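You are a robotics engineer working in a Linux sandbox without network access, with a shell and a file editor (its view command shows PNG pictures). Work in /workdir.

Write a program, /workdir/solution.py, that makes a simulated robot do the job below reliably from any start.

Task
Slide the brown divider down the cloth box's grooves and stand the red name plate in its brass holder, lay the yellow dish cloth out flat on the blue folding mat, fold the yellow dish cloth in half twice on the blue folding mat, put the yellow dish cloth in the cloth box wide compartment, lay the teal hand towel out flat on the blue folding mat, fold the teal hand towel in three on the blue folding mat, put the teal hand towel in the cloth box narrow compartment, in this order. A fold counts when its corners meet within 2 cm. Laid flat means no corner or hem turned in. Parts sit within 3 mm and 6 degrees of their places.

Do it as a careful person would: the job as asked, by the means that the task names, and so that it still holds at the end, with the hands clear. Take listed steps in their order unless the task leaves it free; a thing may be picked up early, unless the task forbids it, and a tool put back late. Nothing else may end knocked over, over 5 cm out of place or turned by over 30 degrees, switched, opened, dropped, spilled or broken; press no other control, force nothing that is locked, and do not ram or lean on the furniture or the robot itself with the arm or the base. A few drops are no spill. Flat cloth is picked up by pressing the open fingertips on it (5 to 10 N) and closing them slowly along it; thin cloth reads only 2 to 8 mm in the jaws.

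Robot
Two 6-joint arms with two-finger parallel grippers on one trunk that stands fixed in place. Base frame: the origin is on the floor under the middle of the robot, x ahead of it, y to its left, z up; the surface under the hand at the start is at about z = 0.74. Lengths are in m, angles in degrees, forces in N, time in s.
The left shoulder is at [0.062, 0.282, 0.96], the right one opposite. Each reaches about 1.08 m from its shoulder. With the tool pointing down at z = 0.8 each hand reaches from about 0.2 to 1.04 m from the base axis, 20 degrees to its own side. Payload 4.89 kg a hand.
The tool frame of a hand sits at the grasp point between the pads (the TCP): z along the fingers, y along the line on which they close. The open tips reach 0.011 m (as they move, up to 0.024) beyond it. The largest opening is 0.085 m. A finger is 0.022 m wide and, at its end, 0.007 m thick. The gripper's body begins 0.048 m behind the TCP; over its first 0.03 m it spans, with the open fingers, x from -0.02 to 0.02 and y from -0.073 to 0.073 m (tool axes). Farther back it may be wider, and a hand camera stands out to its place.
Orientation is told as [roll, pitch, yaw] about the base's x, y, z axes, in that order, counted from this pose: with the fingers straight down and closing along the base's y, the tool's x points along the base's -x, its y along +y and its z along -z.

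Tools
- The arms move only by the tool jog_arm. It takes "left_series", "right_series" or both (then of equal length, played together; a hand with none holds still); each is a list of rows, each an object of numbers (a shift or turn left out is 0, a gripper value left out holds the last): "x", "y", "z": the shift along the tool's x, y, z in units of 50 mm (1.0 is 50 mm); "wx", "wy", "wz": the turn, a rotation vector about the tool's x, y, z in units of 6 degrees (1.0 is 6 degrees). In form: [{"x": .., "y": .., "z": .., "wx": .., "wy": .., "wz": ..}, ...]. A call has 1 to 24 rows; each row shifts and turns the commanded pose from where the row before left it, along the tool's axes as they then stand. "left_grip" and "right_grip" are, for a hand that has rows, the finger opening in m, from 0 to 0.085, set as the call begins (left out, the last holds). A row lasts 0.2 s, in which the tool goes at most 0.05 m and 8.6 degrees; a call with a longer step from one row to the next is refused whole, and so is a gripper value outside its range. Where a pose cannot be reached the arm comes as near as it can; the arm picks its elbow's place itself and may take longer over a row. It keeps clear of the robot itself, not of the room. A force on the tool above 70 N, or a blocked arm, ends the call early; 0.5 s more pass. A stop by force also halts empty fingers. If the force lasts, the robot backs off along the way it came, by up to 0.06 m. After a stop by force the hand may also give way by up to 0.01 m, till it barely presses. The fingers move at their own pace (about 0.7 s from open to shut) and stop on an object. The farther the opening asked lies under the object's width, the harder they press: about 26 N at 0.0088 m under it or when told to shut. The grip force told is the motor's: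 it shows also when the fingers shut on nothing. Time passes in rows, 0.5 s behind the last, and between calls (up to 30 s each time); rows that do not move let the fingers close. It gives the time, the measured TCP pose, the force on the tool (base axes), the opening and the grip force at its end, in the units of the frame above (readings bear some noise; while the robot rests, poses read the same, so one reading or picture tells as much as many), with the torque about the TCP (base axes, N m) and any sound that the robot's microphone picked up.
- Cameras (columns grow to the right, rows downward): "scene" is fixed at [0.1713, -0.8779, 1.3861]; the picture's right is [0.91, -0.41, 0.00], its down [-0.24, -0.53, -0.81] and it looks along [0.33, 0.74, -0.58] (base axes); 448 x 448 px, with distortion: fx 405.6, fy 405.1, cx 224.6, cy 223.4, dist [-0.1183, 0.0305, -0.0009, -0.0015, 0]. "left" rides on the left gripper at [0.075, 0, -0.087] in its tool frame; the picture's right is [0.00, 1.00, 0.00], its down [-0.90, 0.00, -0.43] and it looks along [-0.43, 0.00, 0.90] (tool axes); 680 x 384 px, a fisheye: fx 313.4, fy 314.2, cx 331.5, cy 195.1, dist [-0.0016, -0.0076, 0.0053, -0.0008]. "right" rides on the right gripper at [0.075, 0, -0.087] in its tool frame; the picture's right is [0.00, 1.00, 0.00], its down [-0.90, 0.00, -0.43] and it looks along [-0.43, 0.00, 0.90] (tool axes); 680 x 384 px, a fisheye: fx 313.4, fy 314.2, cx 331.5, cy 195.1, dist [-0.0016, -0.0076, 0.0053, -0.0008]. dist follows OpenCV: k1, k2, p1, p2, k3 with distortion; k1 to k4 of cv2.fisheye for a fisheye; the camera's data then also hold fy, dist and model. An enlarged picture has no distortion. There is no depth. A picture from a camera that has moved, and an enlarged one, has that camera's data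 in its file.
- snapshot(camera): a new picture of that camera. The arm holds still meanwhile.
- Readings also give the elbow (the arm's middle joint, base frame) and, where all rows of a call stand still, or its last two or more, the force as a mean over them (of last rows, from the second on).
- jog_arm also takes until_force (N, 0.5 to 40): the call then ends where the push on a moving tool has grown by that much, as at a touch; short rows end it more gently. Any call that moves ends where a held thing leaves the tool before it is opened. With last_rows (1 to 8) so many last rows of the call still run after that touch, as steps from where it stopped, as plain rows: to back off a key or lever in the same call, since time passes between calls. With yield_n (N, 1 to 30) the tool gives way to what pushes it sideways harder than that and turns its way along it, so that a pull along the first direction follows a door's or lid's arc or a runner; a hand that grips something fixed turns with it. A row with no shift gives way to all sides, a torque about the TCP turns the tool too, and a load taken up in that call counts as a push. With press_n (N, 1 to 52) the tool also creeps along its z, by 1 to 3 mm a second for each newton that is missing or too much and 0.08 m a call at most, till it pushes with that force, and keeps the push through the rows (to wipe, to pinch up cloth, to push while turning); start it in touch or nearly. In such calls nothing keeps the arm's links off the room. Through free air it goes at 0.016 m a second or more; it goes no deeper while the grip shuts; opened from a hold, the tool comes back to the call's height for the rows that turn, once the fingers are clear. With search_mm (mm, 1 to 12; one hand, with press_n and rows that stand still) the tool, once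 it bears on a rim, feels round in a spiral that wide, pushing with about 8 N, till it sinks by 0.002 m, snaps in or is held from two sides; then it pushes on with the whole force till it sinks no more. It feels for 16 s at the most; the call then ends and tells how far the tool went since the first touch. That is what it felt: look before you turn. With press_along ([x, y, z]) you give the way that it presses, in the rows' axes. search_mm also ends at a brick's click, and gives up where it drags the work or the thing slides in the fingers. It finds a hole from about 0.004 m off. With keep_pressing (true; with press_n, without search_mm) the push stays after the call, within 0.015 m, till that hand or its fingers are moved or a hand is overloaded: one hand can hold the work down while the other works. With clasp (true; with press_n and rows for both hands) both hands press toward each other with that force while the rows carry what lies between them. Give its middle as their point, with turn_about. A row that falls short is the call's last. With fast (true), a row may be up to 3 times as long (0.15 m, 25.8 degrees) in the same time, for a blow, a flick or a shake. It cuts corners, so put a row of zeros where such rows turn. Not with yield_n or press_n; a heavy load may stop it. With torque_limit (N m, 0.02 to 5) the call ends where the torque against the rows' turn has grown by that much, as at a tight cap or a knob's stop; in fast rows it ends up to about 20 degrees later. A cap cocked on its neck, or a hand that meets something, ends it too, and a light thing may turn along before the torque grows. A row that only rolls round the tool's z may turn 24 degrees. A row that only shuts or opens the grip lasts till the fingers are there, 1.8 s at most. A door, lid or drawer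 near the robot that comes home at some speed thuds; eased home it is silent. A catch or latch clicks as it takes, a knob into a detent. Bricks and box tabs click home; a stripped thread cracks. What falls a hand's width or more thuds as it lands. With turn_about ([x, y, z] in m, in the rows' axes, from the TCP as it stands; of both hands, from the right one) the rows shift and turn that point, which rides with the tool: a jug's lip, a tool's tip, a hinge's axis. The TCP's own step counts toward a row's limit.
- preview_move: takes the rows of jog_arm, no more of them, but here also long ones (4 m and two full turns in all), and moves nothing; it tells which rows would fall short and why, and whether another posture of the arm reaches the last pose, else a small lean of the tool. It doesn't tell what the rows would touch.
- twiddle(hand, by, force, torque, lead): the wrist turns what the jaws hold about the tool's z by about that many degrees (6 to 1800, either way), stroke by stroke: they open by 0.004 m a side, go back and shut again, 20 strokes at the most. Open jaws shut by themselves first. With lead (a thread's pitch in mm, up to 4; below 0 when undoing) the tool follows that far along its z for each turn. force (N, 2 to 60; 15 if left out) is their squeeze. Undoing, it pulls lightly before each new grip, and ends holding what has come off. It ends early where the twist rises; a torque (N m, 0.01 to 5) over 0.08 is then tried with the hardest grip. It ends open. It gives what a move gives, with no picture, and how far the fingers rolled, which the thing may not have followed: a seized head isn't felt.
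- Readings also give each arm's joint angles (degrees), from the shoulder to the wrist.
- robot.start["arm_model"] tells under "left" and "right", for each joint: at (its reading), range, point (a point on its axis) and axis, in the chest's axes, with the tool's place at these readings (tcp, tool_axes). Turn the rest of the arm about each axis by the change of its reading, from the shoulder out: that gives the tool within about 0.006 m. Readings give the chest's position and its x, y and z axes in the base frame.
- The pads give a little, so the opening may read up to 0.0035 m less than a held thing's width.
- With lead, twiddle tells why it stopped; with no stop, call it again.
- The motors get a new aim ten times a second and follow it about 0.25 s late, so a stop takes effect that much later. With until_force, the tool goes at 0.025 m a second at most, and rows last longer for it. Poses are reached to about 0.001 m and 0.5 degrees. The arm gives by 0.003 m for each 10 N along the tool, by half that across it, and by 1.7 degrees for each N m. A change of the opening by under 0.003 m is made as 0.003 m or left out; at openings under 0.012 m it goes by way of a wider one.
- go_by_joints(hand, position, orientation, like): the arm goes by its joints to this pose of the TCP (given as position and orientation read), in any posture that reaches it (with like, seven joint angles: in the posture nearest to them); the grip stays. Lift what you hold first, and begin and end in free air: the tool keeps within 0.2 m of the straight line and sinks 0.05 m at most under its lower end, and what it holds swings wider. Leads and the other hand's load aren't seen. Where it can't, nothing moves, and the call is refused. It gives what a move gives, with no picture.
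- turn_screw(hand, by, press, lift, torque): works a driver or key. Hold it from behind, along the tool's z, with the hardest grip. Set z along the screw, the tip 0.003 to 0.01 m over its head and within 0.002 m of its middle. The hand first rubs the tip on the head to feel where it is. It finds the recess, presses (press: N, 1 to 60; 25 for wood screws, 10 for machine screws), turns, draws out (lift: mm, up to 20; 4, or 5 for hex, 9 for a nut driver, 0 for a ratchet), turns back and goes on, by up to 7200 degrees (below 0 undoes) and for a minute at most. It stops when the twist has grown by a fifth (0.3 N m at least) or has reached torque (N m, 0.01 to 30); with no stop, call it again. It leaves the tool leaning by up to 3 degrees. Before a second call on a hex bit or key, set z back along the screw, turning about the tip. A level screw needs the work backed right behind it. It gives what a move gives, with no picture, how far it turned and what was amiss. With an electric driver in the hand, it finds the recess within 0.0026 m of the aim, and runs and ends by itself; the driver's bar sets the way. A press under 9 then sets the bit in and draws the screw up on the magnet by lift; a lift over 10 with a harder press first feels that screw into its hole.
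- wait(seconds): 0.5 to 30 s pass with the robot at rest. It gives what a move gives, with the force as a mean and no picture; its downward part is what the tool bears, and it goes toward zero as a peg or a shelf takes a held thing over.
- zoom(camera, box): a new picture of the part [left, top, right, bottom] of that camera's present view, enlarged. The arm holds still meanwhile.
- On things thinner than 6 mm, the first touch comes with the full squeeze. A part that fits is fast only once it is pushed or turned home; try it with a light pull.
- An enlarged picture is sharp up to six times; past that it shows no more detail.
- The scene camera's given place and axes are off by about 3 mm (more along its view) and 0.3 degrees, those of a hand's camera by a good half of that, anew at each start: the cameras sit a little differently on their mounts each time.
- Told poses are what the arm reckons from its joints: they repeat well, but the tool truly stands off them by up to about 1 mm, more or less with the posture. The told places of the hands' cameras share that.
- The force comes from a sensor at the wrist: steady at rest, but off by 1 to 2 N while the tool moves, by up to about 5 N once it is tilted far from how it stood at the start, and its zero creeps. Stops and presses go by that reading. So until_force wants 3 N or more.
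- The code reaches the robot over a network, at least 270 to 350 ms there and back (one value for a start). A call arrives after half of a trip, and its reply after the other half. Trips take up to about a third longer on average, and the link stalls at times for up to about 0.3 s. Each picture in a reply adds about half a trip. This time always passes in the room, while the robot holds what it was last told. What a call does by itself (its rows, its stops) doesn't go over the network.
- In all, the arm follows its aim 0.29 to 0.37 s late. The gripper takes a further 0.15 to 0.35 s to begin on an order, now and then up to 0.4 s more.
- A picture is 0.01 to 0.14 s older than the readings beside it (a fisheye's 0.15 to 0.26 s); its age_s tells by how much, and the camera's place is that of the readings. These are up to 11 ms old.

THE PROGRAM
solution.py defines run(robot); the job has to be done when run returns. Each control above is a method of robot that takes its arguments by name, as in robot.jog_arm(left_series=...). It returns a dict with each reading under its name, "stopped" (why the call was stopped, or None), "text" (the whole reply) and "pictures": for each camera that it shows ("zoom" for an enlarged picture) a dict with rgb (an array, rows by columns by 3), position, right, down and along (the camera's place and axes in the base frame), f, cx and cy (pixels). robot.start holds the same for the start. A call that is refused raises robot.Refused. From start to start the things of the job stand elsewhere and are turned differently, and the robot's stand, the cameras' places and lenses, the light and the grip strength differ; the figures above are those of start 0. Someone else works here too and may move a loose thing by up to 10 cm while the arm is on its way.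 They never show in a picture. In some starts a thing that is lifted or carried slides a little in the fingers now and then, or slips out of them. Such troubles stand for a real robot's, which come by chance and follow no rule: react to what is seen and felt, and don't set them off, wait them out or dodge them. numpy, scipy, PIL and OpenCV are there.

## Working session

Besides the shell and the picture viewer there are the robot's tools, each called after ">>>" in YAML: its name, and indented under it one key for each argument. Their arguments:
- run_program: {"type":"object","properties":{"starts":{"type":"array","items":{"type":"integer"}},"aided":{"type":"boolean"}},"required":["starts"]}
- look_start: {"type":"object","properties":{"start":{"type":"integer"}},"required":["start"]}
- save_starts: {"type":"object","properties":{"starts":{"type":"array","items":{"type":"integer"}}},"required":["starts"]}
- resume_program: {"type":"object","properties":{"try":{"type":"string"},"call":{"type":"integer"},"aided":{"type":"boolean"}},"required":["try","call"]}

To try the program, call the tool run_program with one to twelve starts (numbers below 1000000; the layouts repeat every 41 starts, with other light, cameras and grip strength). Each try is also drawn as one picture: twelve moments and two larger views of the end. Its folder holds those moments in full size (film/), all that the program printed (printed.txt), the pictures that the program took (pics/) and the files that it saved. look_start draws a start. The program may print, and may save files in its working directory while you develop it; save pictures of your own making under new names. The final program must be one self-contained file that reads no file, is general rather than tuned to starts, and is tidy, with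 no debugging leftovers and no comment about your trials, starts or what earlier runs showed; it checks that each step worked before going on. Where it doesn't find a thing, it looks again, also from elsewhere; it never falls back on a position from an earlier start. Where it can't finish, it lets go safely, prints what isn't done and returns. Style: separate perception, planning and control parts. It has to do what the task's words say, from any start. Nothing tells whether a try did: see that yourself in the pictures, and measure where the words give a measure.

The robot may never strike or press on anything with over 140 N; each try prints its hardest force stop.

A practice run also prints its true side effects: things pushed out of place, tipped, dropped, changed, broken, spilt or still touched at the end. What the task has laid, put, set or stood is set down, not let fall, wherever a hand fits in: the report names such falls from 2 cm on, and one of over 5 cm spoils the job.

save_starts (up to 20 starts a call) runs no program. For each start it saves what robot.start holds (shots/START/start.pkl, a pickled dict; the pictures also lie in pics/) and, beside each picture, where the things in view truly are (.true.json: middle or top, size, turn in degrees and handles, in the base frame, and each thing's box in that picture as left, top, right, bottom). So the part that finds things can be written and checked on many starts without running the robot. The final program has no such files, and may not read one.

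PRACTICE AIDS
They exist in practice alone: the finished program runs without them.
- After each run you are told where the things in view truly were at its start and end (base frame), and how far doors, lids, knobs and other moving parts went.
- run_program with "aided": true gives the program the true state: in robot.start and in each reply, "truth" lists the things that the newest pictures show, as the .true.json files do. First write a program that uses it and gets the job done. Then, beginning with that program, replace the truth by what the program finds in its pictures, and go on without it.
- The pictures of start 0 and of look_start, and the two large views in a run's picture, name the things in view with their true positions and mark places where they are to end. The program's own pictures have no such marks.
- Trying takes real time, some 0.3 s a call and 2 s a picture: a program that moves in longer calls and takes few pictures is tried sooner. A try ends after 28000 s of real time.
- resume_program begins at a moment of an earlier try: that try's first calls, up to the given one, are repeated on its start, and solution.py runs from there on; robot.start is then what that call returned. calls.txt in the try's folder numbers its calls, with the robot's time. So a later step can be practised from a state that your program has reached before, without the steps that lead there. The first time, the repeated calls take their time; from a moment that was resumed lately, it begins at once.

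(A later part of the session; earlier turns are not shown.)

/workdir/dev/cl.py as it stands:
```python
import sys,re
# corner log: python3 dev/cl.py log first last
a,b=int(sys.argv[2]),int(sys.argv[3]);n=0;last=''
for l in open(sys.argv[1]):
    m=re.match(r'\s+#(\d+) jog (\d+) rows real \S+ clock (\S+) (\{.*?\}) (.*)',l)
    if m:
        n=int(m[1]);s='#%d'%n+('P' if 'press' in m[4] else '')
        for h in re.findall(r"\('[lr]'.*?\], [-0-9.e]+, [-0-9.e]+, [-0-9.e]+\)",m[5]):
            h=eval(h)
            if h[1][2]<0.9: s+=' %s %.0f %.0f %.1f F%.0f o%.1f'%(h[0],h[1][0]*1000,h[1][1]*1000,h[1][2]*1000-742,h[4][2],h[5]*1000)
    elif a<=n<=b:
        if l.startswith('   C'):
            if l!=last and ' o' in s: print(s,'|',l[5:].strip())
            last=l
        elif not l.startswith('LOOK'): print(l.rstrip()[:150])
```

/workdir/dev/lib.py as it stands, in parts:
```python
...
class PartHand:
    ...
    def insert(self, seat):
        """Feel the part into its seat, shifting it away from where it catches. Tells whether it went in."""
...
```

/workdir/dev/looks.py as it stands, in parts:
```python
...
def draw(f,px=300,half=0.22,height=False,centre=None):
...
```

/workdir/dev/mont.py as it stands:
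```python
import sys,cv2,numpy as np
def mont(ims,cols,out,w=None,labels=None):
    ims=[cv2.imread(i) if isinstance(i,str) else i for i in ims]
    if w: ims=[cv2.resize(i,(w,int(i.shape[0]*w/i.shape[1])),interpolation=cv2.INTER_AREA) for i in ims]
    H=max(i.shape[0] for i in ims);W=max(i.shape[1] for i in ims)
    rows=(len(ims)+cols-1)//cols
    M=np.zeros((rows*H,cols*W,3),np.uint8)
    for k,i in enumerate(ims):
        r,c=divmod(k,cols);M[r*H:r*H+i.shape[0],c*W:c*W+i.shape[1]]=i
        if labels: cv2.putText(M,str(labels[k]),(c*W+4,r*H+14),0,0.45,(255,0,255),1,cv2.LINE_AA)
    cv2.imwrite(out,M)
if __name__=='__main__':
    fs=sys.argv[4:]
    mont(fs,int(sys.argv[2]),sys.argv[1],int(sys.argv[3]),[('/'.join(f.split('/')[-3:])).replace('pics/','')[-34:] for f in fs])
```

View /tmp/m.png

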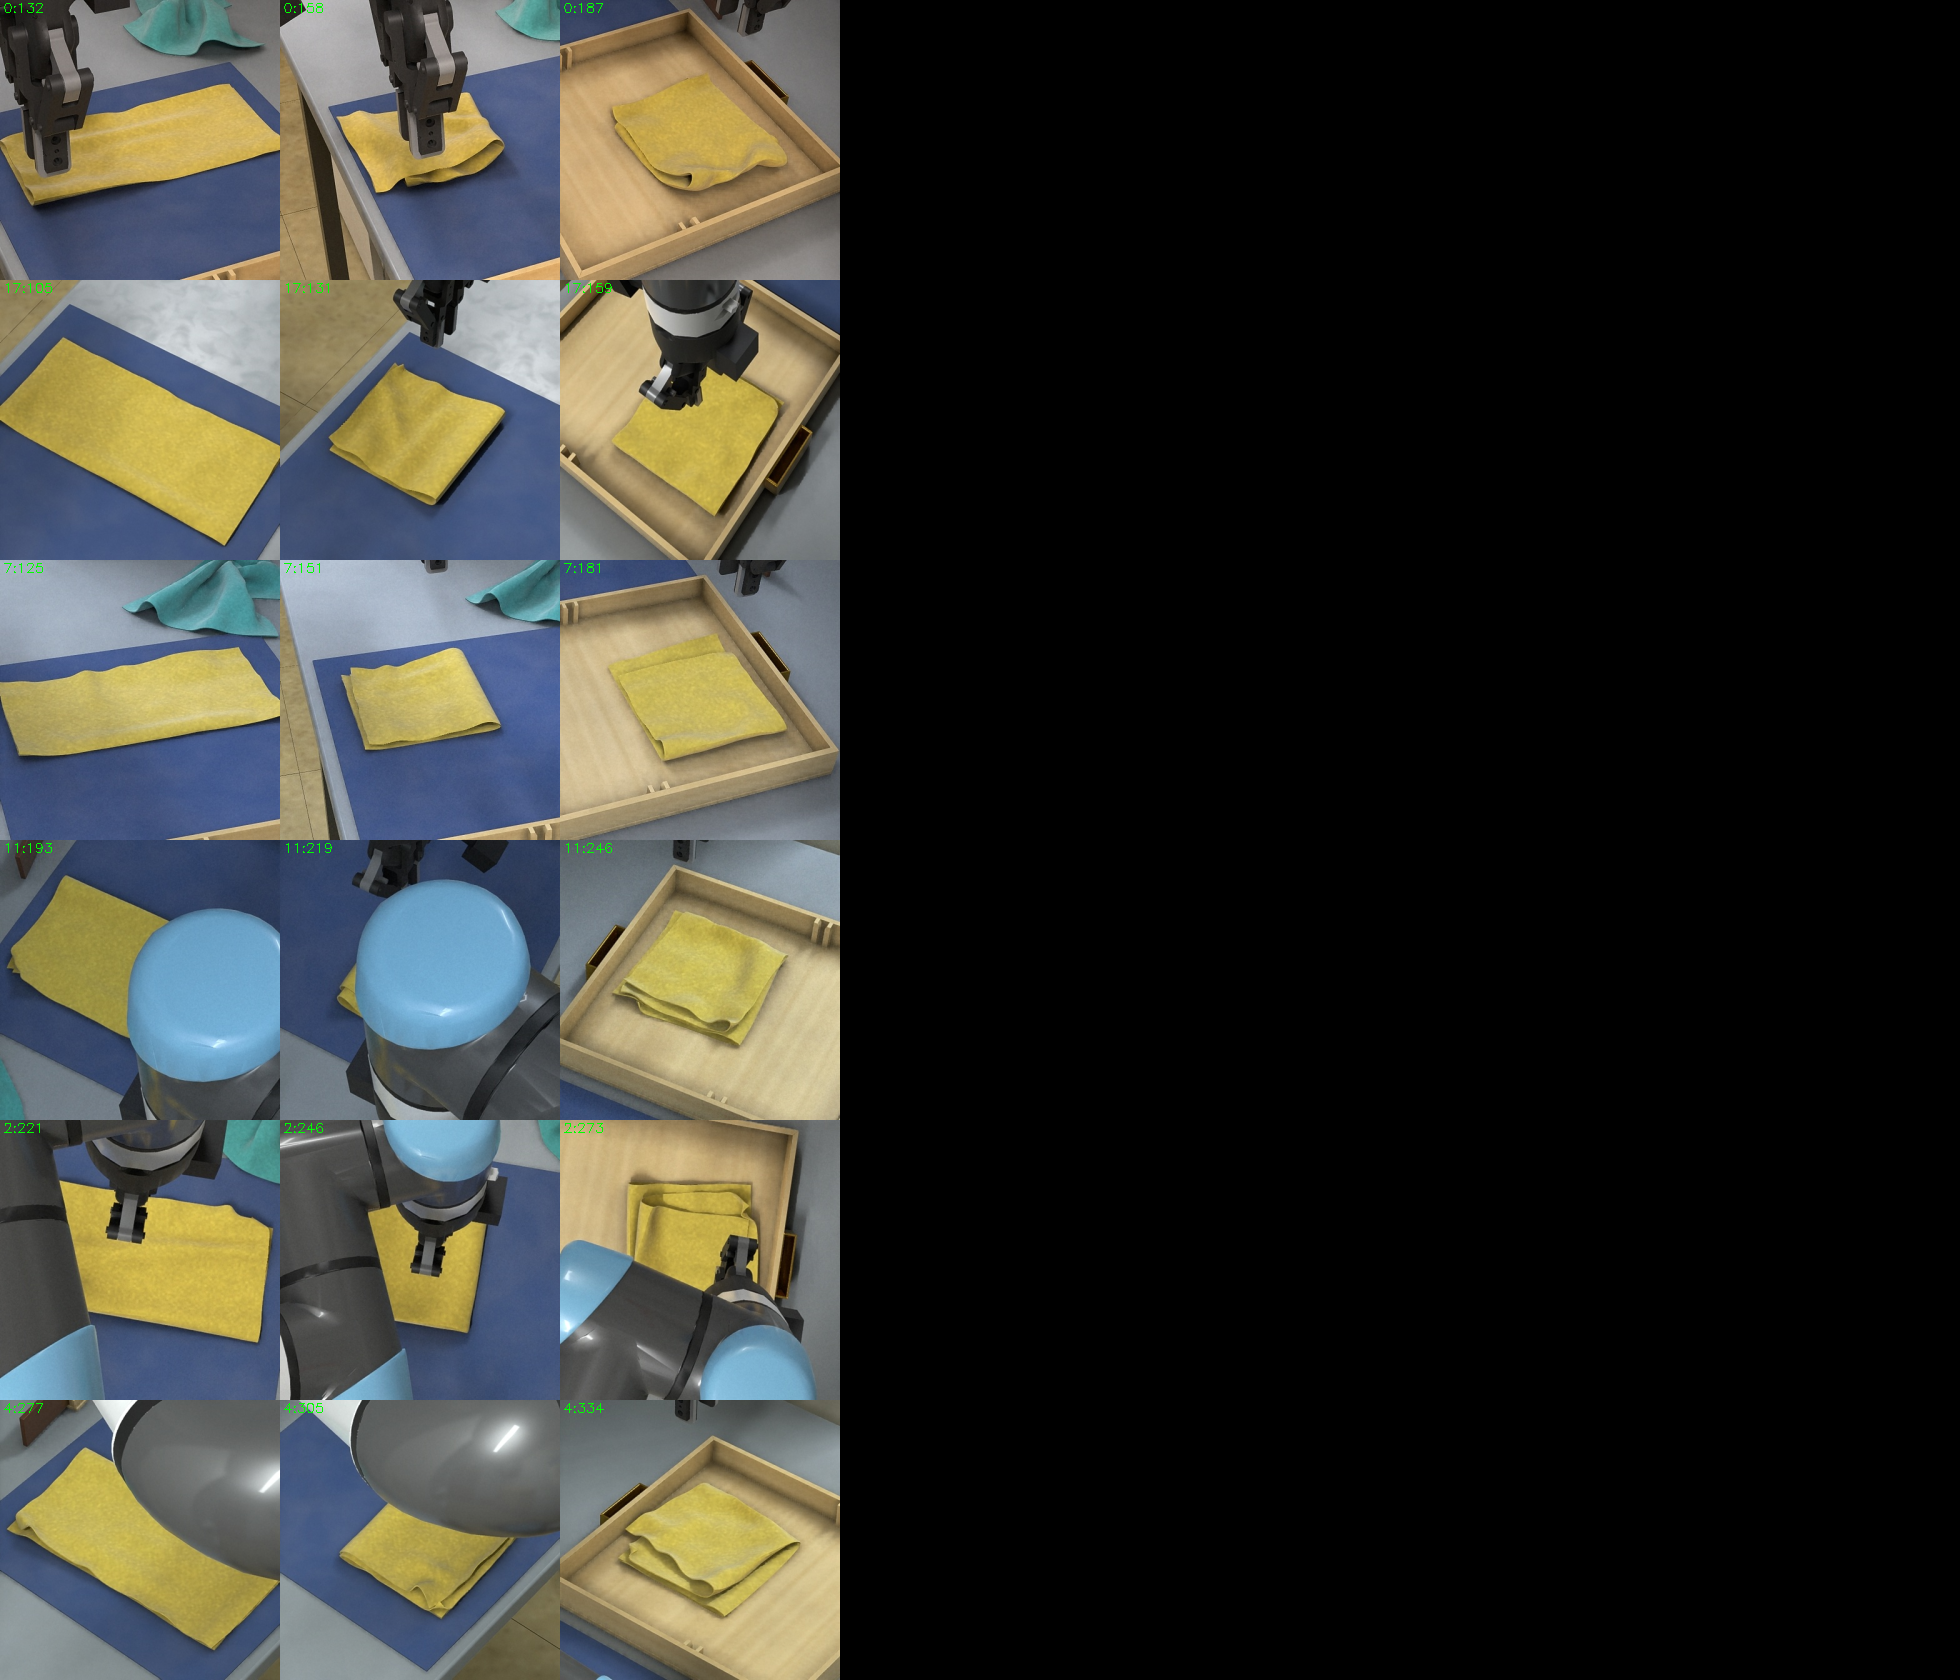

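```bash
cd /workdir && for a in "7 150 180" "4 304 333" "17 130 158" "2 245 272" "11 218 245"; do set -- $a; echo == $1; python3 dev/cl.py runs/068_start$1/log.txt $2 $3; done
```

```text
== 7
#160P r 508 -19 1.1 F5 o30.4 | 371,51,7 380,48,8 382,51,15 371,49,4
#161P r 505 -20 1.2 F6 o26.4 | 371,51,7 380,47,8 382,51,15 371,49,4
#163P r 500 -20 1.9 F6 o17.3 | 371,51,7 380,48,8 382,52,15 371,49,4
#165 r 498 -20 2.9 F8 o3.5 | 371,51,8 384,49,8 387,53,15 371,49,5
NOTE r3.5
#166 r 587 -336 53.0 F1 o3.2 | 645,-205,6 648,-232,6 652,-231,9 643,-206,2
#167 r 589 -513 15.8 F4 o3.2 | 654,-374,19 657,-400,9 660,-401,10 653,-375,13
#168 r 590 -512 15.1 F0 o30.4 | 654,-374,19 657,-400,9 661,-402,10 653,-375,13
== 4
#316P r 557 31 2.9 F6 o15.2 | 440,98,10 437,85,12 425,96,3 425,95,1
#317P r 554 30 3.0 F5 o13.6 | 439,99,9 436,86,12 425,96,3 425,95,1
#318 r 554 30 2.8 F5 o4.5 | 444,102,9 437,85,12 425,96,3 425,95,1
NOTE r4.5
#319 r 635 -287 56.7 F1 o1.9 | 713,-192,10 683,-170,12 695,-156,3 695,-157,1
#320 r 639 -464 16.2 F1 o1.9 | 726,-361,10 688,-336,17 703,-320,9 702,-321,6
#321 r 639 -464 16.1 F1 o30.1 | 726,-361,10 689,-336,17 703,-320,9 702,-321,6
== 17
#141P r 640 -75 2.3 F4 o13.3 | 522,-3,3 514,-6,11 528,-9,18 523,-6,1
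NOTE r6.8
#143 r 735 -406 50.9 F0 o3.9 | 797,-290,1 795,-285,5 795,-287,19 794,-293,1
#144 r 738 -562 15.7 F1 o3.9 | 800,-434,7 801,-431,14 800,-442,23 797,-434,5
#145 r 738 -562 15.7 F0 o29.9 | 800,-433,7 802,-431,14 800,-443,23 797,-434,5
== 2
#252P r 666 -14 1.3 F6 o30.1 | 530,54,4 529,40,1 533,39,13 552,53,14
#253P r 662 -14 1.2 F5 o26.5 | 530,54,4 529,40,1 533,39,13 551,53,14
#255P r 658 -13 2.5 F5 o16.4 | 530,54,4 529,40,1 533,39,12 551,53,14
#256P r 654 -12 2.7 F5 o13.1 | 529,54,4 529,40,1 534,39,12 549,53,14
#257 r 655 -12 3.1 F6 o3.2 | 529,54,4 529,40,1 537,39,12 550,53,14
NOTE r3.2
#258 r 737 -335 54.8 F-1 o2.0 | 782,-185,5 768,-187,1 783,-217,9 784,-206,14
#259 r 738 -511 16.4 F0 o2.0 | 792,-352,8 777,-355,5 795,-390,16 792,-374,20
#260 r 738 -510 16.4 F0 o30.1 | 792,-352,8 777,-355,5 795,-389,16 792,-374,20
== 11
#225P r 519 -17 1.5 F5 o29.4 | 401,50,18 390,50,13 393,63,6 393,33,9
#226P r 518 -16 1.8 F6 o25.9 | 401,51,18 390,50,13 393,63,6 393,33,9
#227P r 515 -16 1.9 F4 o22.1 | 401,51,18 390,50,12 393,63,6 393,33,9
#228P r 513 -16 2.4 F5 o17.3 | 402,51,18 390,50,12 393,63,6 392,33,9
#229P r 510 -15 2.4 F6 o13.4 | 401,51,18 390,50,12 393,63,6 392,33,9
#230 r 509 -15 4.9 F12 o3.8 | 404,52,18 390,50,12 393,63,6 393,34,9
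NOTE r3.8
#231 r 587 -336 56.0 F-0 o3.2 | 649,-234,14 644,-222,6 657,-227,1 627,-223,8
#232 r 589 -511 15.6 F-0 o3.2 | 659,-406,17 652,-389,16 665,-392,6 630,-387,13
#233 r 589 -511 15.6 F0 o30.4 | 659,-406,16 652,-389,16 665,-392,6 630,-387,13
```

```bash
cd /workdir && for a in "0 130 157" "7 123 150" "17 103 130" "4 275 304" "2 219 245" "11 191 218"; do set -- $a; echo == $1; python3 dev/cl.py runs/068_start$1/log.txt $2 $3; done
```

```text
== 0
#133 l 657 80 7.9 F-0 o42.9 r 654 -31 8.6 F1 o42.9 | 382,92,3 383,94,1 670,95,1 665,95,7
#134P l 657 79 0.8 F6 o43.3 r 654 -31 4.4 F1 o42.9 | 382,92,3 383,94,1 670,95,1 665,96,5
#136P l 653 79 1.6 F5 o35.5 r 652 -30 1.0 F4 o36.3 | 382,92,3 383,94,1 670,95,1 666,95,4
#137P l 648 80 2.2 F4 o28.5 r 646 -32 1.7 F6 o29.2 | 383,92,3 383,94,1 661,96,1 661,95,7
#138P l 644 80 2.6 F6 o20.0 r 642 -31 2.5 F6 o20.0 | 383,92,3 383,94,1 652,96,1 653,95,7
#139P l 639 80 3.0 F4 o11.8 r 637 -31 2.4 F6 o12.6 | 383,92,3 383,94,1 644,94,1 644,95,6
#140 l 638 80 3.1 F6 o6.3 r 635 -31 2.6 F7 o5.2 | 383,92,3 383,94,1 641,94,1 641,95,6
NOTE l6.3/r5.2
#141 l 418 75 8.8 F6 o5.9 r 416 -30 14.6 F0 o4.8 | 381,91,2 382,94,1 420,88,8 420,90,12
#142 l 418 74 10.5 F-0 o30.3 r 416 -30 14.5 F0 o30.0 | 381,91,2 382,94,1 420,89,16 417,90,23
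#143 l 400 75 3.7 F1 o46.6 r 401 -31 14.5 F1 o45.9 | 380,91,2 382,94,1 403,88,22 393,91,19
#144 l 400 74 4.8 F3 o30.0 r 401 -31 14.5 F1 o30.0 | 384,91,2 386,94,1 397,84,33 388,88,25
#145 l 400 74 5.3 F6 o12.9 r 401 -31 14.6 F1 o12.9 | 399,83,2 385,94,1 407,88,42 397,78,30
#146 l 400 74 5.7 F7 o5.2 r 401 -31 14.6 F1 o2.2 | 398,79,1 385,94,1 402,89,44 400,76,31
NOTE l5.2/r2.2
#147 l 392 75 10.5 F2 o4.8 r 393 -31 20.8 F0 o2.2 | 392,79,5 384,93,2 377,87,46 380,76,32
#148 l 392 75 10.3 F1 o15.9 r 392 -31 20.7 F0 o16.3 | 386,72,6 384,93,1 375,83,45 374,79,32
#149 l 373 75 22.5 F1 o15.9 r 373 -31 32.5 F-0 o16.3 | 376,72,1 384,93,1 351,81,54 355,79,44
NOTE STOW
== 7
#126 l 643 36 8.4 F1 o43.5 r 648 -70 7.5 F1 o42.9 | 372,51,11 653,54,10 655,49,4 371,49,6
#127P l 644 36 -0.3 F3 o43.5 r 648 -70 2.6 F0 o42.9 | 372,51,11 652,54,11 654,49,8 371,49,6
#128P l 644 36 -0.6 F5 o44.0 r 648 -70 -1.2 F5 o42.9 | 372,51,11 652,54,12 653,49,8 371,49,6
#129P l 638 35 0.2 F5 o36.0 r 644 -71 -0.6 F4 o36.0 | 372,51,11 652,52,11 653,49,8 371,49,6
#130P l 635 34 0.5 F8 o28.5 r 640 -72 0.0 F6 o28.0 | 372,50,11 648,51,18 645,47,13 371,49,6
#131P l 631 34 1.7 F6 o18.4 r 635 -72 0.7 F5 o20.8 | 372,50,11 640,50,20 631,45,12 371,49,6
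#132P l 627 35 2.2 F4 o12.8 r 632 -72 1.2 F6 o12.0 | 372,50,11 633,50,20 626,46,12 371,49,6
#133 l 625 34 2.2 F6 o7.7 r 630 -72 1.2 F7 o9.6 | 372,50,11 630,46,25 625,46,11 371,49,6
NOTE l7.7/r9.6
#134 l 407 35 8.7 F0 o7.7 r 409 -76 8.6 F1 o9.1 | 371,50,10 410,46,31 406,46,16 371,49,4
#135 l 407 34 8.5 F1 o30.4 r 409 -75 8.6 F1 o30.4 | 371,50,10 392,47,32 408,52,12 371,49,5
#136 l 394 37 11.2 F1 o46.4 r 396 -77 10.8 F1 o46.4 | 371,50,8 377,51,8 399,53,15 371,49,5
#137 l 394 37 11.2 F0 o29.1 r 397 -77 10.8 F1 o29.1 | 371,50,7 377,50,8 395,52,13 371,49,4
#138 l 394 37 11.2 F1 o12.5 r 396 -77 10.8 F1 o13.1 | 372,51,8 384,50,7 395,53,11 371,49,5
#139 l 394 37 11.6 F1 o1.6 r 397 -77 11.1 F2 o2.4 | 374,51,14 391,50,10 394,53,11 372,49,7
NOTE l1.6/r2.4
#140 l 383 34 15.9 F2 o1.6 r 386 -76 15.0 F1 o2.4 | 371,51,8 380,47,10 383,50,16 371,49,4
#141 l 383 34 15.9 F2 o15.7 r 386 -76 14.9 F1 o16.3 | 371,51,7 380,47,8 382,51,15 371,49,4
NOTE STOW
== 17
#106 l 798 -18 9.5 F1 o42.9 r 798 -125 8.2 F-0 o42.9 | 523,-2,6 807,-2,7 808,-4,1 524,-6,4
#107P l 798 -18 3.4 F0 o42.9 r 798 -125 -1.2 F3 o42.9 | 523,-2,6 807,-2,6 808,-4,1 524,-6,4
#108P l 798 -18 0.0 F5 o42.9 r 798 -125 -1.2 F4 o42.9 | 523,-2,6 806,-2,12 809,-4,1 524,-6,4
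#109P l 793 -18 0.5 F5 o35.9 r 794 -126 -0.5 F5 o35.9 | 523,-3,6 806,-2,10 808,-4,1 524,-6,4
#110P l 788 -20 1.1 F7 o28.1 r 789 -127 0.2 F7 o26.5 | 524,-3,6 801,-5,9 800,-4,1 524,-6,4
#111P l 784 -20 1.9 F5 o17.9 r 785 -127 0.9 F5 o18.5 | 524,-3,6 792,-5,10 793,-5,1 524,-6,4
#112P l 780 -20 2.3 F5 o12.0 r 782 -128 1.2 F6 o10.9 | 524,-3,6 786,-5,11 786,-6,1 524,-6,4
#113 l 779 -20 2.3 F8 o7.5 r 781 -128 1.3 F5 o6.0 | 524,-3,6 782,-7,5 783,-7,1 524,-6,4
NOTE l7.5/r6.0
#114 l 560 -19 10.1 F6 o3.9 r 559 -131 7.3 F1 o5.2 | 525,-3,7 560,-7,13 566,-10,6 524,-6,4
#115 l 560 -19 11.6 F0 o30.4 r 560 -131 6.1 F-0 o29.9 | 524,-3,6 561,-8,23 577,-12,10 524,-6,3
#116 l 542 -17 3.1 F1 o46.8 r 545 -130 9.5 F-0 o46.0 | 523,-3,4 539,-7,18 565,-9,6 523,-6,2
#117 l 543 -17 4.2 F4 o29.9 r 545 -130 9.4 F-0 o29.1 | 523,-3,3 536,-8,18 557,-10,5 523,-6,1
#118 l 542 -18 5.0 F5 o13.5 r 545 -130 9.5 F-0 o13.3 | 523,-3,3 537,-8,18 548,-10,5 523,-6,1
#119 l 542 -18 6.2 F8 o7.3 r 545 -130 9.7 F-0 o2.3 | 523,-3,3 539,-8,20 545,-13,6 523,-6,1
NOTE l7.3/r2.3
#120 l 536 -18 11.6 F3 o2.9 r 537 -130 13.6 F0 o2.3 | 522,-3,3 529,-8,24 537,-13,11 523,-6,1
#121 l 536 -18 12.4 F-1 o15.6 r 537 -130 13.5 F0 o16.4 | 522,-3,4 523,-10,24 542,-12,16 523,-6,2
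#122 l 515 -18 21.4 F-0 o15.6 r 517 -130 25.6 F-0 o16.4 | 522,-3,3 515,-6,11 528,-9,18 523,-6,1
NOTE STOW
== 4
#278 l 698 90 8.1 F1 o42.9 r 705 -16 6.7 F1 o42.9 | 708,110,1 697,101,3 426,98,7 425,95,3
#279P l 699 90 2.3 F1 o42.9 r 705 -16 2.5 F1 o42.9 | 708,110,1 696,101,3 426,98,7 425,95,3
#280P l 699 90 -0.4 F4 o42.9 r 705 -16 0.5 F2 o42.9 | 708,110,1 697,101,2 426,98,7 425,95,3
#284P l 690 90 0.7 F6 o28.0 r 698 -17 0.4 F6 o26.4 | 701,109,1 694,93,3 426,98,7 425,95,3
#285P l 687 89 1.4 F6 o17.9 r 694 -17 1.1 F6 o16.3 | 699,108,1 685,91,6 427,97,7 425,95,2
#286P l 681 90 2.0 F5 o12.0 r 689 -18 1.4 F4 o12.5 | 686,110,1 680,89,8 427,97,7 425,95,2
#287 l 681 90 1.8 F5 o10.4 r 689 -18 1.3 F7 o11.2 | 685,108,1 679,89,8 427,97,7 425,95,2
NOTE l10.4/r11.2
#288 l 461 81 7.0 F1 o10.4 r 465 -29 8.9 F0 o11.2 | 465,96,5 460,78,13 426,96,6 425,95,2
#289 l 460 80 7.4 F1 o30.1 r 465 -29 8.8 F1 o30.1 | 474,97,6 458,78,20 425,96,6 425,95,2
#290 l 448 84 6.8 F0 o46.4 r 451 -32 9.8 F0 o46.1 | 472,98,6 452,79,17 425,96,6 425,95,3
#291 l 448 84 6.8 F0 o29.1 r 451 -32 9.8 F0 o29.1 | 464,97,6 451,79,17 425,96,5 425,95,3
#292 l 448 84 6.8 F1 o12.8 r 451 -32 9.8 F0 o13.1 | 458,97,5 453,86,9 425,96,4 425,95,2
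#293 l 448 84 6.8 F0 o2.9 r 451 -32 9.8 F0 o2.4 | 454,97,5 449,86,7 425,96,4 425,95,2
NOTE l2.9/r2.4
#294 l 438 81 13.3 F-1 o2.4 r 441 -30 14.9 F0 o2.4 | 446,94,12 438,83,14 425,96,6 425,95,2
#295 l 438 82 12.7 F-1 o16.3 r 441 -30 14.8 F0 o16.3 | 447,98,13 442,84,16 425,96,6 425,95,2
#296 l 418 81 24.3 F-1 o16.3 r 421 -31 27.1 F-1 o16.3 | 439,98,10 436,85,12 425,96,3 425,95,1
NOTE STOW
== 2
#222 l 800 30 9.5 F0 o42.8 r 805 -75 7.6 F-1 o42.8 | 530,47,7 529,41,1 815,36,1 791,44,2
#223P l 800 30 0.7 F4 o42.8 r 804 -74 -0.8 F5 o43.2 | 530,47,7 529,41,1 815,36,1 791,43,1
#224P l 795 31 1.5 F3 o36.0 r 802 -74 0.2 F6 o36.0 | 529,46,7 529,40,1 813,37,1 791,43,1
#225P l 791 31 2.3 F6 o26.5 r 796 -74 1.2 F6 o28.4 | 529,46,7 529,40,1 805,36,0 791,43,1
#226P l 788 32 2.9 F6 o18.4 r 791 -74 1.7 F6 o18.7 | 529,46,7 529,40,1 797,36,0 792,42,1
#227P l 783 32 3.4 F7 o12.1 r 787 -74 1.6 F6 o11.5 | 529,48,6 529,40,1 789,36,1 787,43,2
#228 l 782 31 3.2 F7 o4.3 r 785 -75 1.7 F4 o7.6 | 531,52,6 529,40,1 784,35,1 783,44,1
NOTE l4.3/r7.6
#229 l 564 31 7.5 F3 o3.6 r 566 -72 24.4 F-0 o7.6 | 530,52,7 529,40,1 565,36,5 564,45,8
#230 l 563 31 5.7 F1 o29.5 r 566 -71 24.4 F-0 o30.4 | 531,54,5 529,40,1 577,37,6 577,46,5
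#231 l 549 31 7.6 F-0 o45.5 r 550 -71 25.9 F-1 o46.4 | 531,54,4 529,40,1 561,39,22 559,49,18
#232 l 549 31 7.8 F0 o29.5 r 550 -71 26.1 F-1 o29.5 | 531,54,4 529,40,1 559,40,21 556,53,11
#233 l 549 31 7.8 F0 o12.8 r 550 -71 26.1 F-1 o12.4 | 530,54,1 529,40,1 554,40,20 552,54,7
#234 l 550 31 7.7 F-0 o1.6 r 550 -71 26.0 F-1 o1.6 | 530,54,4 529,40,1 549,40,19 554,56,11
NOTE l1.6/r1.6
#235 l 540 32 13.1 F0 o1.6 r 542 -71 31.8 F-0 o1.6 | 530,54,3 529,40,1 535,40,23 549,54,10
#236 l 540 32 13.1 F0 o15.7 r 542 -71 31.5 F0 o15.7 | 530,54,4 529,40,1 534,38,15 552,52,15
#237 l 520 32 25.2 F-1 o15.7 r 522 -70 44.0 F-0 o15.7 | 530,54,4 529,40,1 533,38,13 551,52,14
NOTE STOW
== 11
#194 l 659 31 9.0 F0 o42.9 r 659 -78 7.3 F0 o42.9 | 670,37,1 660,39,2 392,55,15 395,36,9
#195P l 659 30 0.4 F1 o42.9 r 659 -79 3.0 F4 o42.9 | 670,37,1 662,39,3 392,55,15 395,36,9
#197P l 654 31 0.1 F5 o35.8 r 656 -78 2.5 F4 o35.8 | 670,37,1 662,38,4 392,52,13 396,33,8
#198P l 651 31 1.0 F8 o27.2 r 652 -78 2.2 F4 o28.5 | 664,35,1 661,34,2 392,51,13 396,32,8
#199P l 646 32 1.5 F5 o20.5 r 649 -77 2.6 F5 o19.8 | 653,34,1 655,35,3 393,50,13 396,31,8
#200P l 642 32 1.9 F6 o12.8 r 642 -78 1.6 F5 o13.1 | 647,32,1 648,31,5 393,50,13 396,31,8
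#201 l 642 31 2.1 F6 o3.8 r 642 -78 1.7 F5 o9.6 | 643,32,1 643,29,6 399,61,5 394,33,9
NOTE l3.8/r9.6
#202 l 426 37 9.1 F2 o3.8 r 422 -69 11.8 F-0 o9.6 | 427,38,8 427,35,13 398,62,5 393,35,9
#203 l 426 37 8.0 F1 o30.1 r 422 -69 11.8 F-0 o29.4 | 433,40,16 432,36,19 397,61,4 392,34,9
#204 l 411 37 9.0 F0 o46.1 r 407 -69 12.7 F-0 o45.4 | 427,42,19 418,34,20 398,62,4 392,35,9
#205 l 410 37 8.9 F1 o30.1 r 408 -69 12.8 F0 o29.4 | 424,43,19 419,35,20 398,61,6 394,35,8
#206 l 410 37 9.0 F1 o12.8 r 407 -69 12.9 F0 o10.9 | 412,44,19 409,39,20 403,58,13 396,32,9
#207 l 411 37 10.9 F4 o3.8 r 407 -69 12.9 F-0 o2.9 | 411,44,20 410,40,21 410,57,17 396,32,9
NOTE l3.8/r2.9
#208 l 401 38 13.5 F0 o3.2 r 398 -68 18.1 F0 o2.9 | 396,46,23 396,41,22 398,59,18 395,31,9
#209 l 401 38 13.0 F-1 o16.3 r 398 -68 17.6 F1 o15.7 | 399,49,18 392,49,17 393,63,7 393,33,8
#210 l 381 39 24.7 F-0 o16.3 r 378 -68 29.5 F0 o15.7 | 400,50,18 390,50,13 393,63,6 393,33,9
NOTE STOW
```

```bash
cd /workdir && python3 - <<'P'
import sys,glob;sys.path.insert(0,'dev')
from looks import *
ims=[]
for s,ns in ((21,(4,5,6,7)),(5,(10,11,12,13)),(22,(6,7)),(1,(0,1,2,3))):
    row=[draw('runs/068_start%d/look_%02d.pkl'%(s,n),300,0.16) for n in ns]
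    fs=sorted(glob.glob('runs/068_start%d/shot*.jpg'%s))
    for f in fs[:2]:
        im=cv2.resize(cv2.imread(f),(300,300),interpolation=cv2.INTER_AREA);cv2.putText(im,'%d:'%s+f.split('shot')[1][:-4],(3,12),0,0.45,(0,255,0),1);row.append(im)
    while len(row)<6: row.append(np.zeros((300,300,3),np.uint8))
    ims+=row
mont(ims,6,'/tmp/m.png')
P
for a in "21 166 244" "5 248 325" "22 165 190"; do set -- $a; echo == $1; python3 dev/cl.py runs/068_start$1/log.txt $2 $3; done
```

```text
== 21
#167 l 680 61 6.9 F0 o42.8 r 673 -155 6.1 F-0 o42.8 | 686,74,1 443,71,7 442,-170,4 686,-171,5
#168P l 679 61 -0.7 F3 o42.8 r 673 -155 -1.0 F7 o43.2 | 686,74,1 443,71,7 442,-170,4 686,-171,6
#169P l 673 60 -0.5 F4 o36.0 r 668 -154 -0.3 F6 o35.5 | 686,74,1 443,71,7 442,-170,4 685,-171,5
#170P l 670 59 0.2 F7 o28.0 r 664 -155 0.7 F7 o25.5 | 682,74,1 443,71,7 442,-170,4 677,-171,5
#171P l 665 59 1.0 F5 o18.0 r 661 -155 0.8 F6 o16.8 | 673,70,1 443,71,7 443,-171,3 669,-171,4
#172P l 662 59 1.3 F4 o10.0 r 656 -155 1.0 F5 o10.7 | 667,71,1 443,71,7 443,-171,3 660,-171,2
#173 l 660 58 1.2 F4 o2.0 r 656 -155 1.1 F7 o3.2 | 660,71,1 443,71,7 443,-171,3 656,-171,3
NOTE l2.0/r3.2
#174 l 558 60 5.0 F1 o2.0 r 556 -154 3.7 F0 o2.7 | 558,71,3 443,71,7 443,-171,3 557,-169,5
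#175 l 558 60 4.9 F0 o30.0 r 556 -154 3.8 F0 o30.0 | 565,67,4 443,71,7 443,-171,3 546,-168,18
#176 l 542 58 4.9 F-0 o46.0 r 542 -153 5.1 F-0 o46.0 | 559,67,13 443,71,7 443,-171,3 544,-167,18
#177 l 542 58 5.0 F0 o29.3 r 542 -153 5.1 F-0 o30.0 | 548,67,10 443,71,7 443,-171,3 544,-168,18
#178 l 542 58 5.2 F0 o13.2 r 542 -153 5.1 F-0 o12.7 | 540,66,8 443,71,7 443,-171,3 538,-168,14
#179 l 542 59 5.6 F1 o1.5 r 542 -153 5.1 F-0 o1.5 | 542,68,8 443,71,7 443,-171,3 542,-169,18
NOTE l1.5/r1.5
#180 l 542 59 9.1 F-1 o1.5 r 541 -153 9.7 F-0 o1.5 | 541,69,12 443,71,7 443,-171,3 536,-169,21
#181 l 542 59 9.1 F-1 o15.5 r 542 -153 9.8 F-0 o15.5 | 543,68,15 443,71,7 443,-171,3 532,-168,14
#182 l 522 60 21.4 F-1 o15.5 r 522 -153 22.2 F-1 o15.5 | 541,66,15 443,71,7 443,-171,3 529,-168,10
NOTE FLIP
#194P l 458 61 -0.8 F3 o42.8 r 456 -151 -1.3 F4 o43.5 | 541,66,15 443,71,7 443,-171,4 529,-168,10
#196P l 462 59 -0.2 F4 o36.0 r 460 -151 -0.3 F6 o36.0 | 541,66,15 448,68,15 443,-171,2 529,-168,10
#197P l 465 59 0.4 F7 o26.5 r 465 -151 0.3 F7 o26.5 | 542,69,20 454,65,19 449,-171,2 529,-168,10
#198P l 468 59 1.1 F5 o16.5 r 469 -152 1.3 F7 o16.8 | 539,70,21 470,63,17 467,-168,12 529,-168,10
#199P l 473 59 1.3 F12 o10.7 r 472 -152 1.1 F5 o10.7 | 539,70,21 476,52,16 476,-166,10 529,-168,10
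#200 l 473 60 1.2 F25 o2.7 r 474 -152 1.5 F2 o2.0 | 539,70,22 472,53,17 473,-166,10 529,-168,10
NOTE l2.7/r2.0
#201 l 553 57 15.2 F1 o2.7 r 563 -154 8.5 F2 o2.0 | 556,76,5 554,50,30 563,-167,17 532,-167,11
#202 l 554 57 15.1 F0 o29.5 r 563 -154 7.2 F-0 o30.0 | 556,76,4 554,44,33 570,-170,12 529,-166,8
#203 l 568 57 15.0 F0 o45.5 r 579 -153 9.2 F-0 o46.0 | 555,76,6 551,44,33 577,-170,11 531,-167,10
#204 l 568 57 15.1 F0 o29.3 r 579 -153 9.5 F1 o29.3 | 558,75,5 565,42,27 576,-171,10 531,-167,10
#205 l 568 57 15.1 F0 o13.2 r 579 -153 9.7 F0 o13.2 | 561,72,3 570,38,20 576,-175,5 526,-169,10
#206 l 568 57 15.1 F1 o0.0 r 579 -154 8.9 F0 o0.5 | 561,72,2 573,38,18 577,-176,3 525,-171,10
NOTE l0.0/r0.5
#207 l 568 57 15.1 F1 o16.0 r 579 -154 9.1 F0 o15.5 | 561,71,3 567,33,19 580,-176,4 527,-172,9
#208 l 588 57 27.8 F-0 o16.0 r 599 -154 21.1 F-1 o15.5 | 560,71,6 580,37,30 582,-175,4 528,-172,9
NOTE STOW
#223P l 545 22 2.2 F1 o30.0 r 525 -118 1.0 F3 o30.5 | 559,70,8 602,44,10 582,-175,5 527,-171,7
#224P l 545 22 0.7 F6 o30.0 r 526 -118 0.9 F4 o30.5 | 558,71,8 602,44,10 582,-175,5 527,-171,7
#225P l 547 22 1.4 F5 o26.0 r 529 -118 1.2 F4 o26.0 | 559,71,8 602,44,10 582,-175,5 527,-171,7
#226P l 549 21 1.5 F6 o20.0 r 532 -117 1.8 F6 o20.0 | 558,70,8 602,44,10 583,-175,5 528,-169,10
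#227P l 551 21 2.3 F2 o15.5 r 534 -117 2.3 F3 o17.3 | 558,70,9 603,44,10 581,-179,8 530,-169,9
#228P l 554 21 2.1 F4 o12.0 r 537 -118 2.1 F5 o12.5 | 561,70,10 606,43,11 572,-180,9 532,-167,11
#229 l 554 20 2.2 F3 o4.0 r 537 -118 5.2 F11 o2.0 | 564,69,10 603,47,14 567,-181,10 531,-170,2
NOTE l4.0/r2.0
#230 l 524 -309 122.9 F-0 o2.0 r 522 -450 119.9 F-0 o2.0 | 519,-239,6 517,-272,71 542,-503,76 537,-478,34
#231 l 474 -310 21.9 F0 o2.0 r 473 -450 21.8 F-0 o2.0 | 517,-240,12 527,-274,6 512,-507,5 538,-478,34
#232 l 474 -310 21.8 F0 o30.0 r 473 -450 21.9 F-0 o30.0 | 517,-240,13 528,-274,6 518,-507,11 538,-478,34
NOTE UNFOLD
NOTE !NOPATH
== 5
#249 l 791 111 6.4 F0 o42.7 r 793 -102 6.6 F0 o42.7 | 800,-119,5 553,-115,1 553,129,1 800,122,1
#252P l 782 111 1.1 F7 o26.4 r 783 -102 0.9 F6 o25.9 | 794,-118,11 553,-115,1 553,130,1 794,122,1
#253P l 778 110 1.6 F6 o16.3 r 779 -102 1.1 F6 o20.4 | 784,-117,17 553,-115,1 553,130,1 785,119,1
#254P l 774 110 1.7 F3 o11.5 r 776 -102 1.2 F6 o11.3 | 771,-117,14 553,-115,1 553,130,1 778,116,1
#255 l 774 110 2.0 F6 o2.9 r 776 -102 1.3 F7 o2.9 | 776,-117,15 553,-114,1 556,131,1 774,116,1
NOTE l2.9/r2.9
#256 l 668 112 5.9 F3 o2.4 r 669 -102 4.0 F1 o1.9 | 669,-117,18 553,-114,1 556,131,1 669,118,5
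#257 l 668 112 4.1 F0 o30.5 r 669 -102 3.9 F0 o30.0 | 667,-118,3 553,-114,1 556,131,1 669,113,20
#258 l 653 113 5.0 F0 o46.3 r 654 -102 4.6 F0 o46.1 | 667,-119,2 553,-114,1 556,131,1 665,112,21
#259 l 653 113 5.1 F0 o29.5 r 655 -102 4.6 F0 o30.0 | 667,-119,2 553,-114,1 556,131,1 657,112,20
#260 l 653 113 5.1 F0 o12.5 r 655 -102 4.6 F0 o12.7 | 666,-119,2 553,-114,1 556,131,1 650,116,18
#261 l 653 113 5.2 F0 o1.7 r 655 -102 4.6 F0 o0.0 | 666,-119,2 553,-114,1 556,131,1 653,117,18
NOTE l1.7/r0.0
#262 l 654 113 9.4 F-1 o1.7 r 656 -102 10.6 F-1 o0.0 | 659,-113,3 553,-114,1 556,131,1 649,117,20
#263 l 654 113 9.5 F-1 o15.6 r 656 -102 10.6 F-0 o16.1 | 659,-113,3 553,-114,1 556,131,1 648,119,12
#264 l 635 113 21.9 F-1 o15.6 r 635 -102 21.7 F-1 o16.1 | 659,-113,3 553,-114,1 556,131,1 647,119,9
NOTE FLIP
#277P l 576 118 0.5 F6 o34.3 r 573 -103 -0.2 F8 o36.0 | 659,-113,3 556,-113,1 561,132,2 647,119,9
#278P l 579 118 1.5 F6 o24.7 r 578 -103 0.8 F7 o25.9 | 659,-113,3 566,-109,5 568,131,3 646,119,9
#279P l 582 118 1.6 F5 o18.0 r 582 -102 1.2 F6 o16.3 | 659,-113,3 575,-105,1 575,131,2 645,119,9
#280P l 588 118 1.6 F5 o11.3 r 585 -102 1.4 F4 o11.3 | 659,-113,3 581,-105,1 583,130,1 645,119,9
#281 l 587 118 1.9 F6 o3.1 r 586 -101 1.6 F5 o3.1 | 659,-113,3 585,-105,1 586,130,2 645,119,9
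NOTE l3.1/r3.1
#282 l 684 112 8.1 F0 o3.1 r 683 -102 5.0 F0 o2.9 | 660,-113,2 683,-105,5 683,125,8 648,119,10
#283 l 683 113 6.9 F-0 o30.0 r 683 -102 5.0 F-0 o30.0 | 659,-113,2 685,-106,20 690,127,22 646,119,4
#284 l 698 114 9.1 F-1 o46.1 r 699 -100 7.1 F0 o46.1 | 674,-119,3 690,-107,20 689,127,23 647,119,7
#285 l 698 114 9.2 F-1 o30.0 r 699 -100 7.2 F0 o30.0 | 674,-119,3 689,-107,20 689,127,23 647,119,7
#286 l 698 114 9.2 F-0 o13.2 r 699 -100 7.2 F-0 o12.7 | 674,-119,3 700,-108,18 695,128,21 648,119,8
#287 l 698 114 9.2 F-1 o1.7 r 699 -100 7.2 F0 o1.7 | 674,-119,3 699,-108,19 698,128,20 648,119,9
NOTE l1.7/r1.7
#288 l 713 112 13.4 F1 o1.7 r 713 -101 11.7 F1 o1.7 | 676,-118,4 718,-108,22 717,126,24 651,119,9
#289 l 712 112 13.4 F1 o15.6 r 713 -101 11.8 F1 o15.6 | 676,-119,4 720,-111,12 718,128,12 650,118,9
#290 l 732 112 25.4 F0 o15.6 r 732 -102 24.1 F1 o15.6 | 676,-118,4 721,-111,10 718,128,12 650,118,9
NOTE STOW
#305P l 653 75 1.7 F6 o30.0 r 653 -67 1.1 F7 o29.5 | 676,-119,3 722,-111,10 718,128,12 650,118,9
#306P l 656 75 2.1 F5 o25.9 r 655 -66 1.3 F7 o25.9 | 676,-118,3 722,-106,8 718,128,12 650,118,9
#307P l 658 74 2.2 F7 o21.6 r 657 -65 1.6 F5 o22.3 | 677,-118,3 722,-106,9 718,128,12 649,118,8
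#308P l 660 74 2.6 F4 o17.5 r 659 -66 1.7 F6 o16.1 | 678,-119,3 721,-107,9 719,127,14 651,116,12
#309P l 662 74 3.0 F2 o13.7 r 663 -66 1.7 F1 o11.5 | 681,-119,3 724,-107,9 718,127,18 653,115,8
#310 l 662 74 3.1 F2 o1.9 r 662 -66 2.6 F2 o2.9 | 684,-119,3 725,-106,9 717,127,17 653,115,6
NOTE l1.9/r2.9
#311 l 620 -259 124.0 F-0 o1.9 r 620 -399 124.2 F-0 o2.4 | 699,-416,6 642,-432,62 629,-205,65 608,-190,5
#312 l 572 -258 23.0 F0 o1.9 r 573 -398 22.5 F1 o2.4 | 700,-417,7 628,-434,11 630,-205,11 608,-190,5
#313 l 572 -258 22.8 F-0 o30.0 r 573 -398 22.5 F0 o30.5 | 700,-417,6 628,-434,10 632,-205,10 608,-190,6
NOTE UNFOLD
== 22
#166 l 633 54 7.3 F1 o42.8 r 636 -154 5.8 F0 o42.8 | 644,68,4 648,-170,5 402,-177,1 405,65,9
#168P l 633 54 -0.6 F7 o42.8 r 636 -153 -1.1 F5 o42.8 | 644,68,5 648,-170,5 402,-177,1 405,65,9
#170P l 623 54 0.5 F7 o26.4 r 629 -157 0.4 F6 o26.4 | 635,68,9 642,-171,6 402,-177,1 405,65,9
#171P l 620 54 1.1 F6 o16.4 r 622 -157 0.7 F8 o16.8 | 627,68,13 631,-161,21 402,-177,1 405,65,9
#172P l 615 54 1.4 F4 o10.8 r 621 -156 0.9 F5 o10.8 | 620,59,19 625,-158,24 402,-177,1 405,65,9
#173 l 614 53 1.3 F5 o3.2 r 620 -156 0.9 F5 o2.4 | 615,58,20 622,-157,26 403,-177,1 405,65,9
NOTE l3.2/r2.4
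#174 l 516 55 4.2 F1 o2.8 r 513 -158 4.1 F1 o2.4 | 516,61,23 514,-159,29 403,-177,1 405,65,9
#175 l 516 55 3.4 F0 o30.0 r 513 -158 4.3 F0 o30.4 | 500,68,5 500,-156,29 403,-177,1 405,65,9
#176 l 503 56 5.4 F0 o46.0 r 499 -158 5.3 F-0 o46.4 | 482,71,7 486,-162,3 403,-178,1 393,55,7
#177 l 503 56 5.4 F0 o29.6 r 499 -158 5.3 F0 o29.6 | 485,72,5 485,-162,3 403,-178,1 393,55,7
#178 l 503 56 5.4 F0 o12.8 r 499 -158 5.3 F-0 o13.6 | 493,72,5 484,-162,3 403,-178,1 393,55,7
#179 l 503 56 5.4 F-0 o2.0 r 499 -158 5.4 F0 o0.4 | 502,74,5 484,-157,2 403,-178,1 393,55,7
NOTE l2.0/r0.4
#180 l 589 55 47.2 F-2 o2.0 r 586 -157 47.6 F-0 o0.0 | 588,73,47 579,-148,3 406,-174,1 411,66,8
#181 l 588 55 47.4 F-0 o16.0 r 586 -157 47.8 F-0 o16.0 | 597,69,7 580,-148,2 406,-174,1 411,66,8
NOTE UNFOLD
NOTE !NOPATH
```

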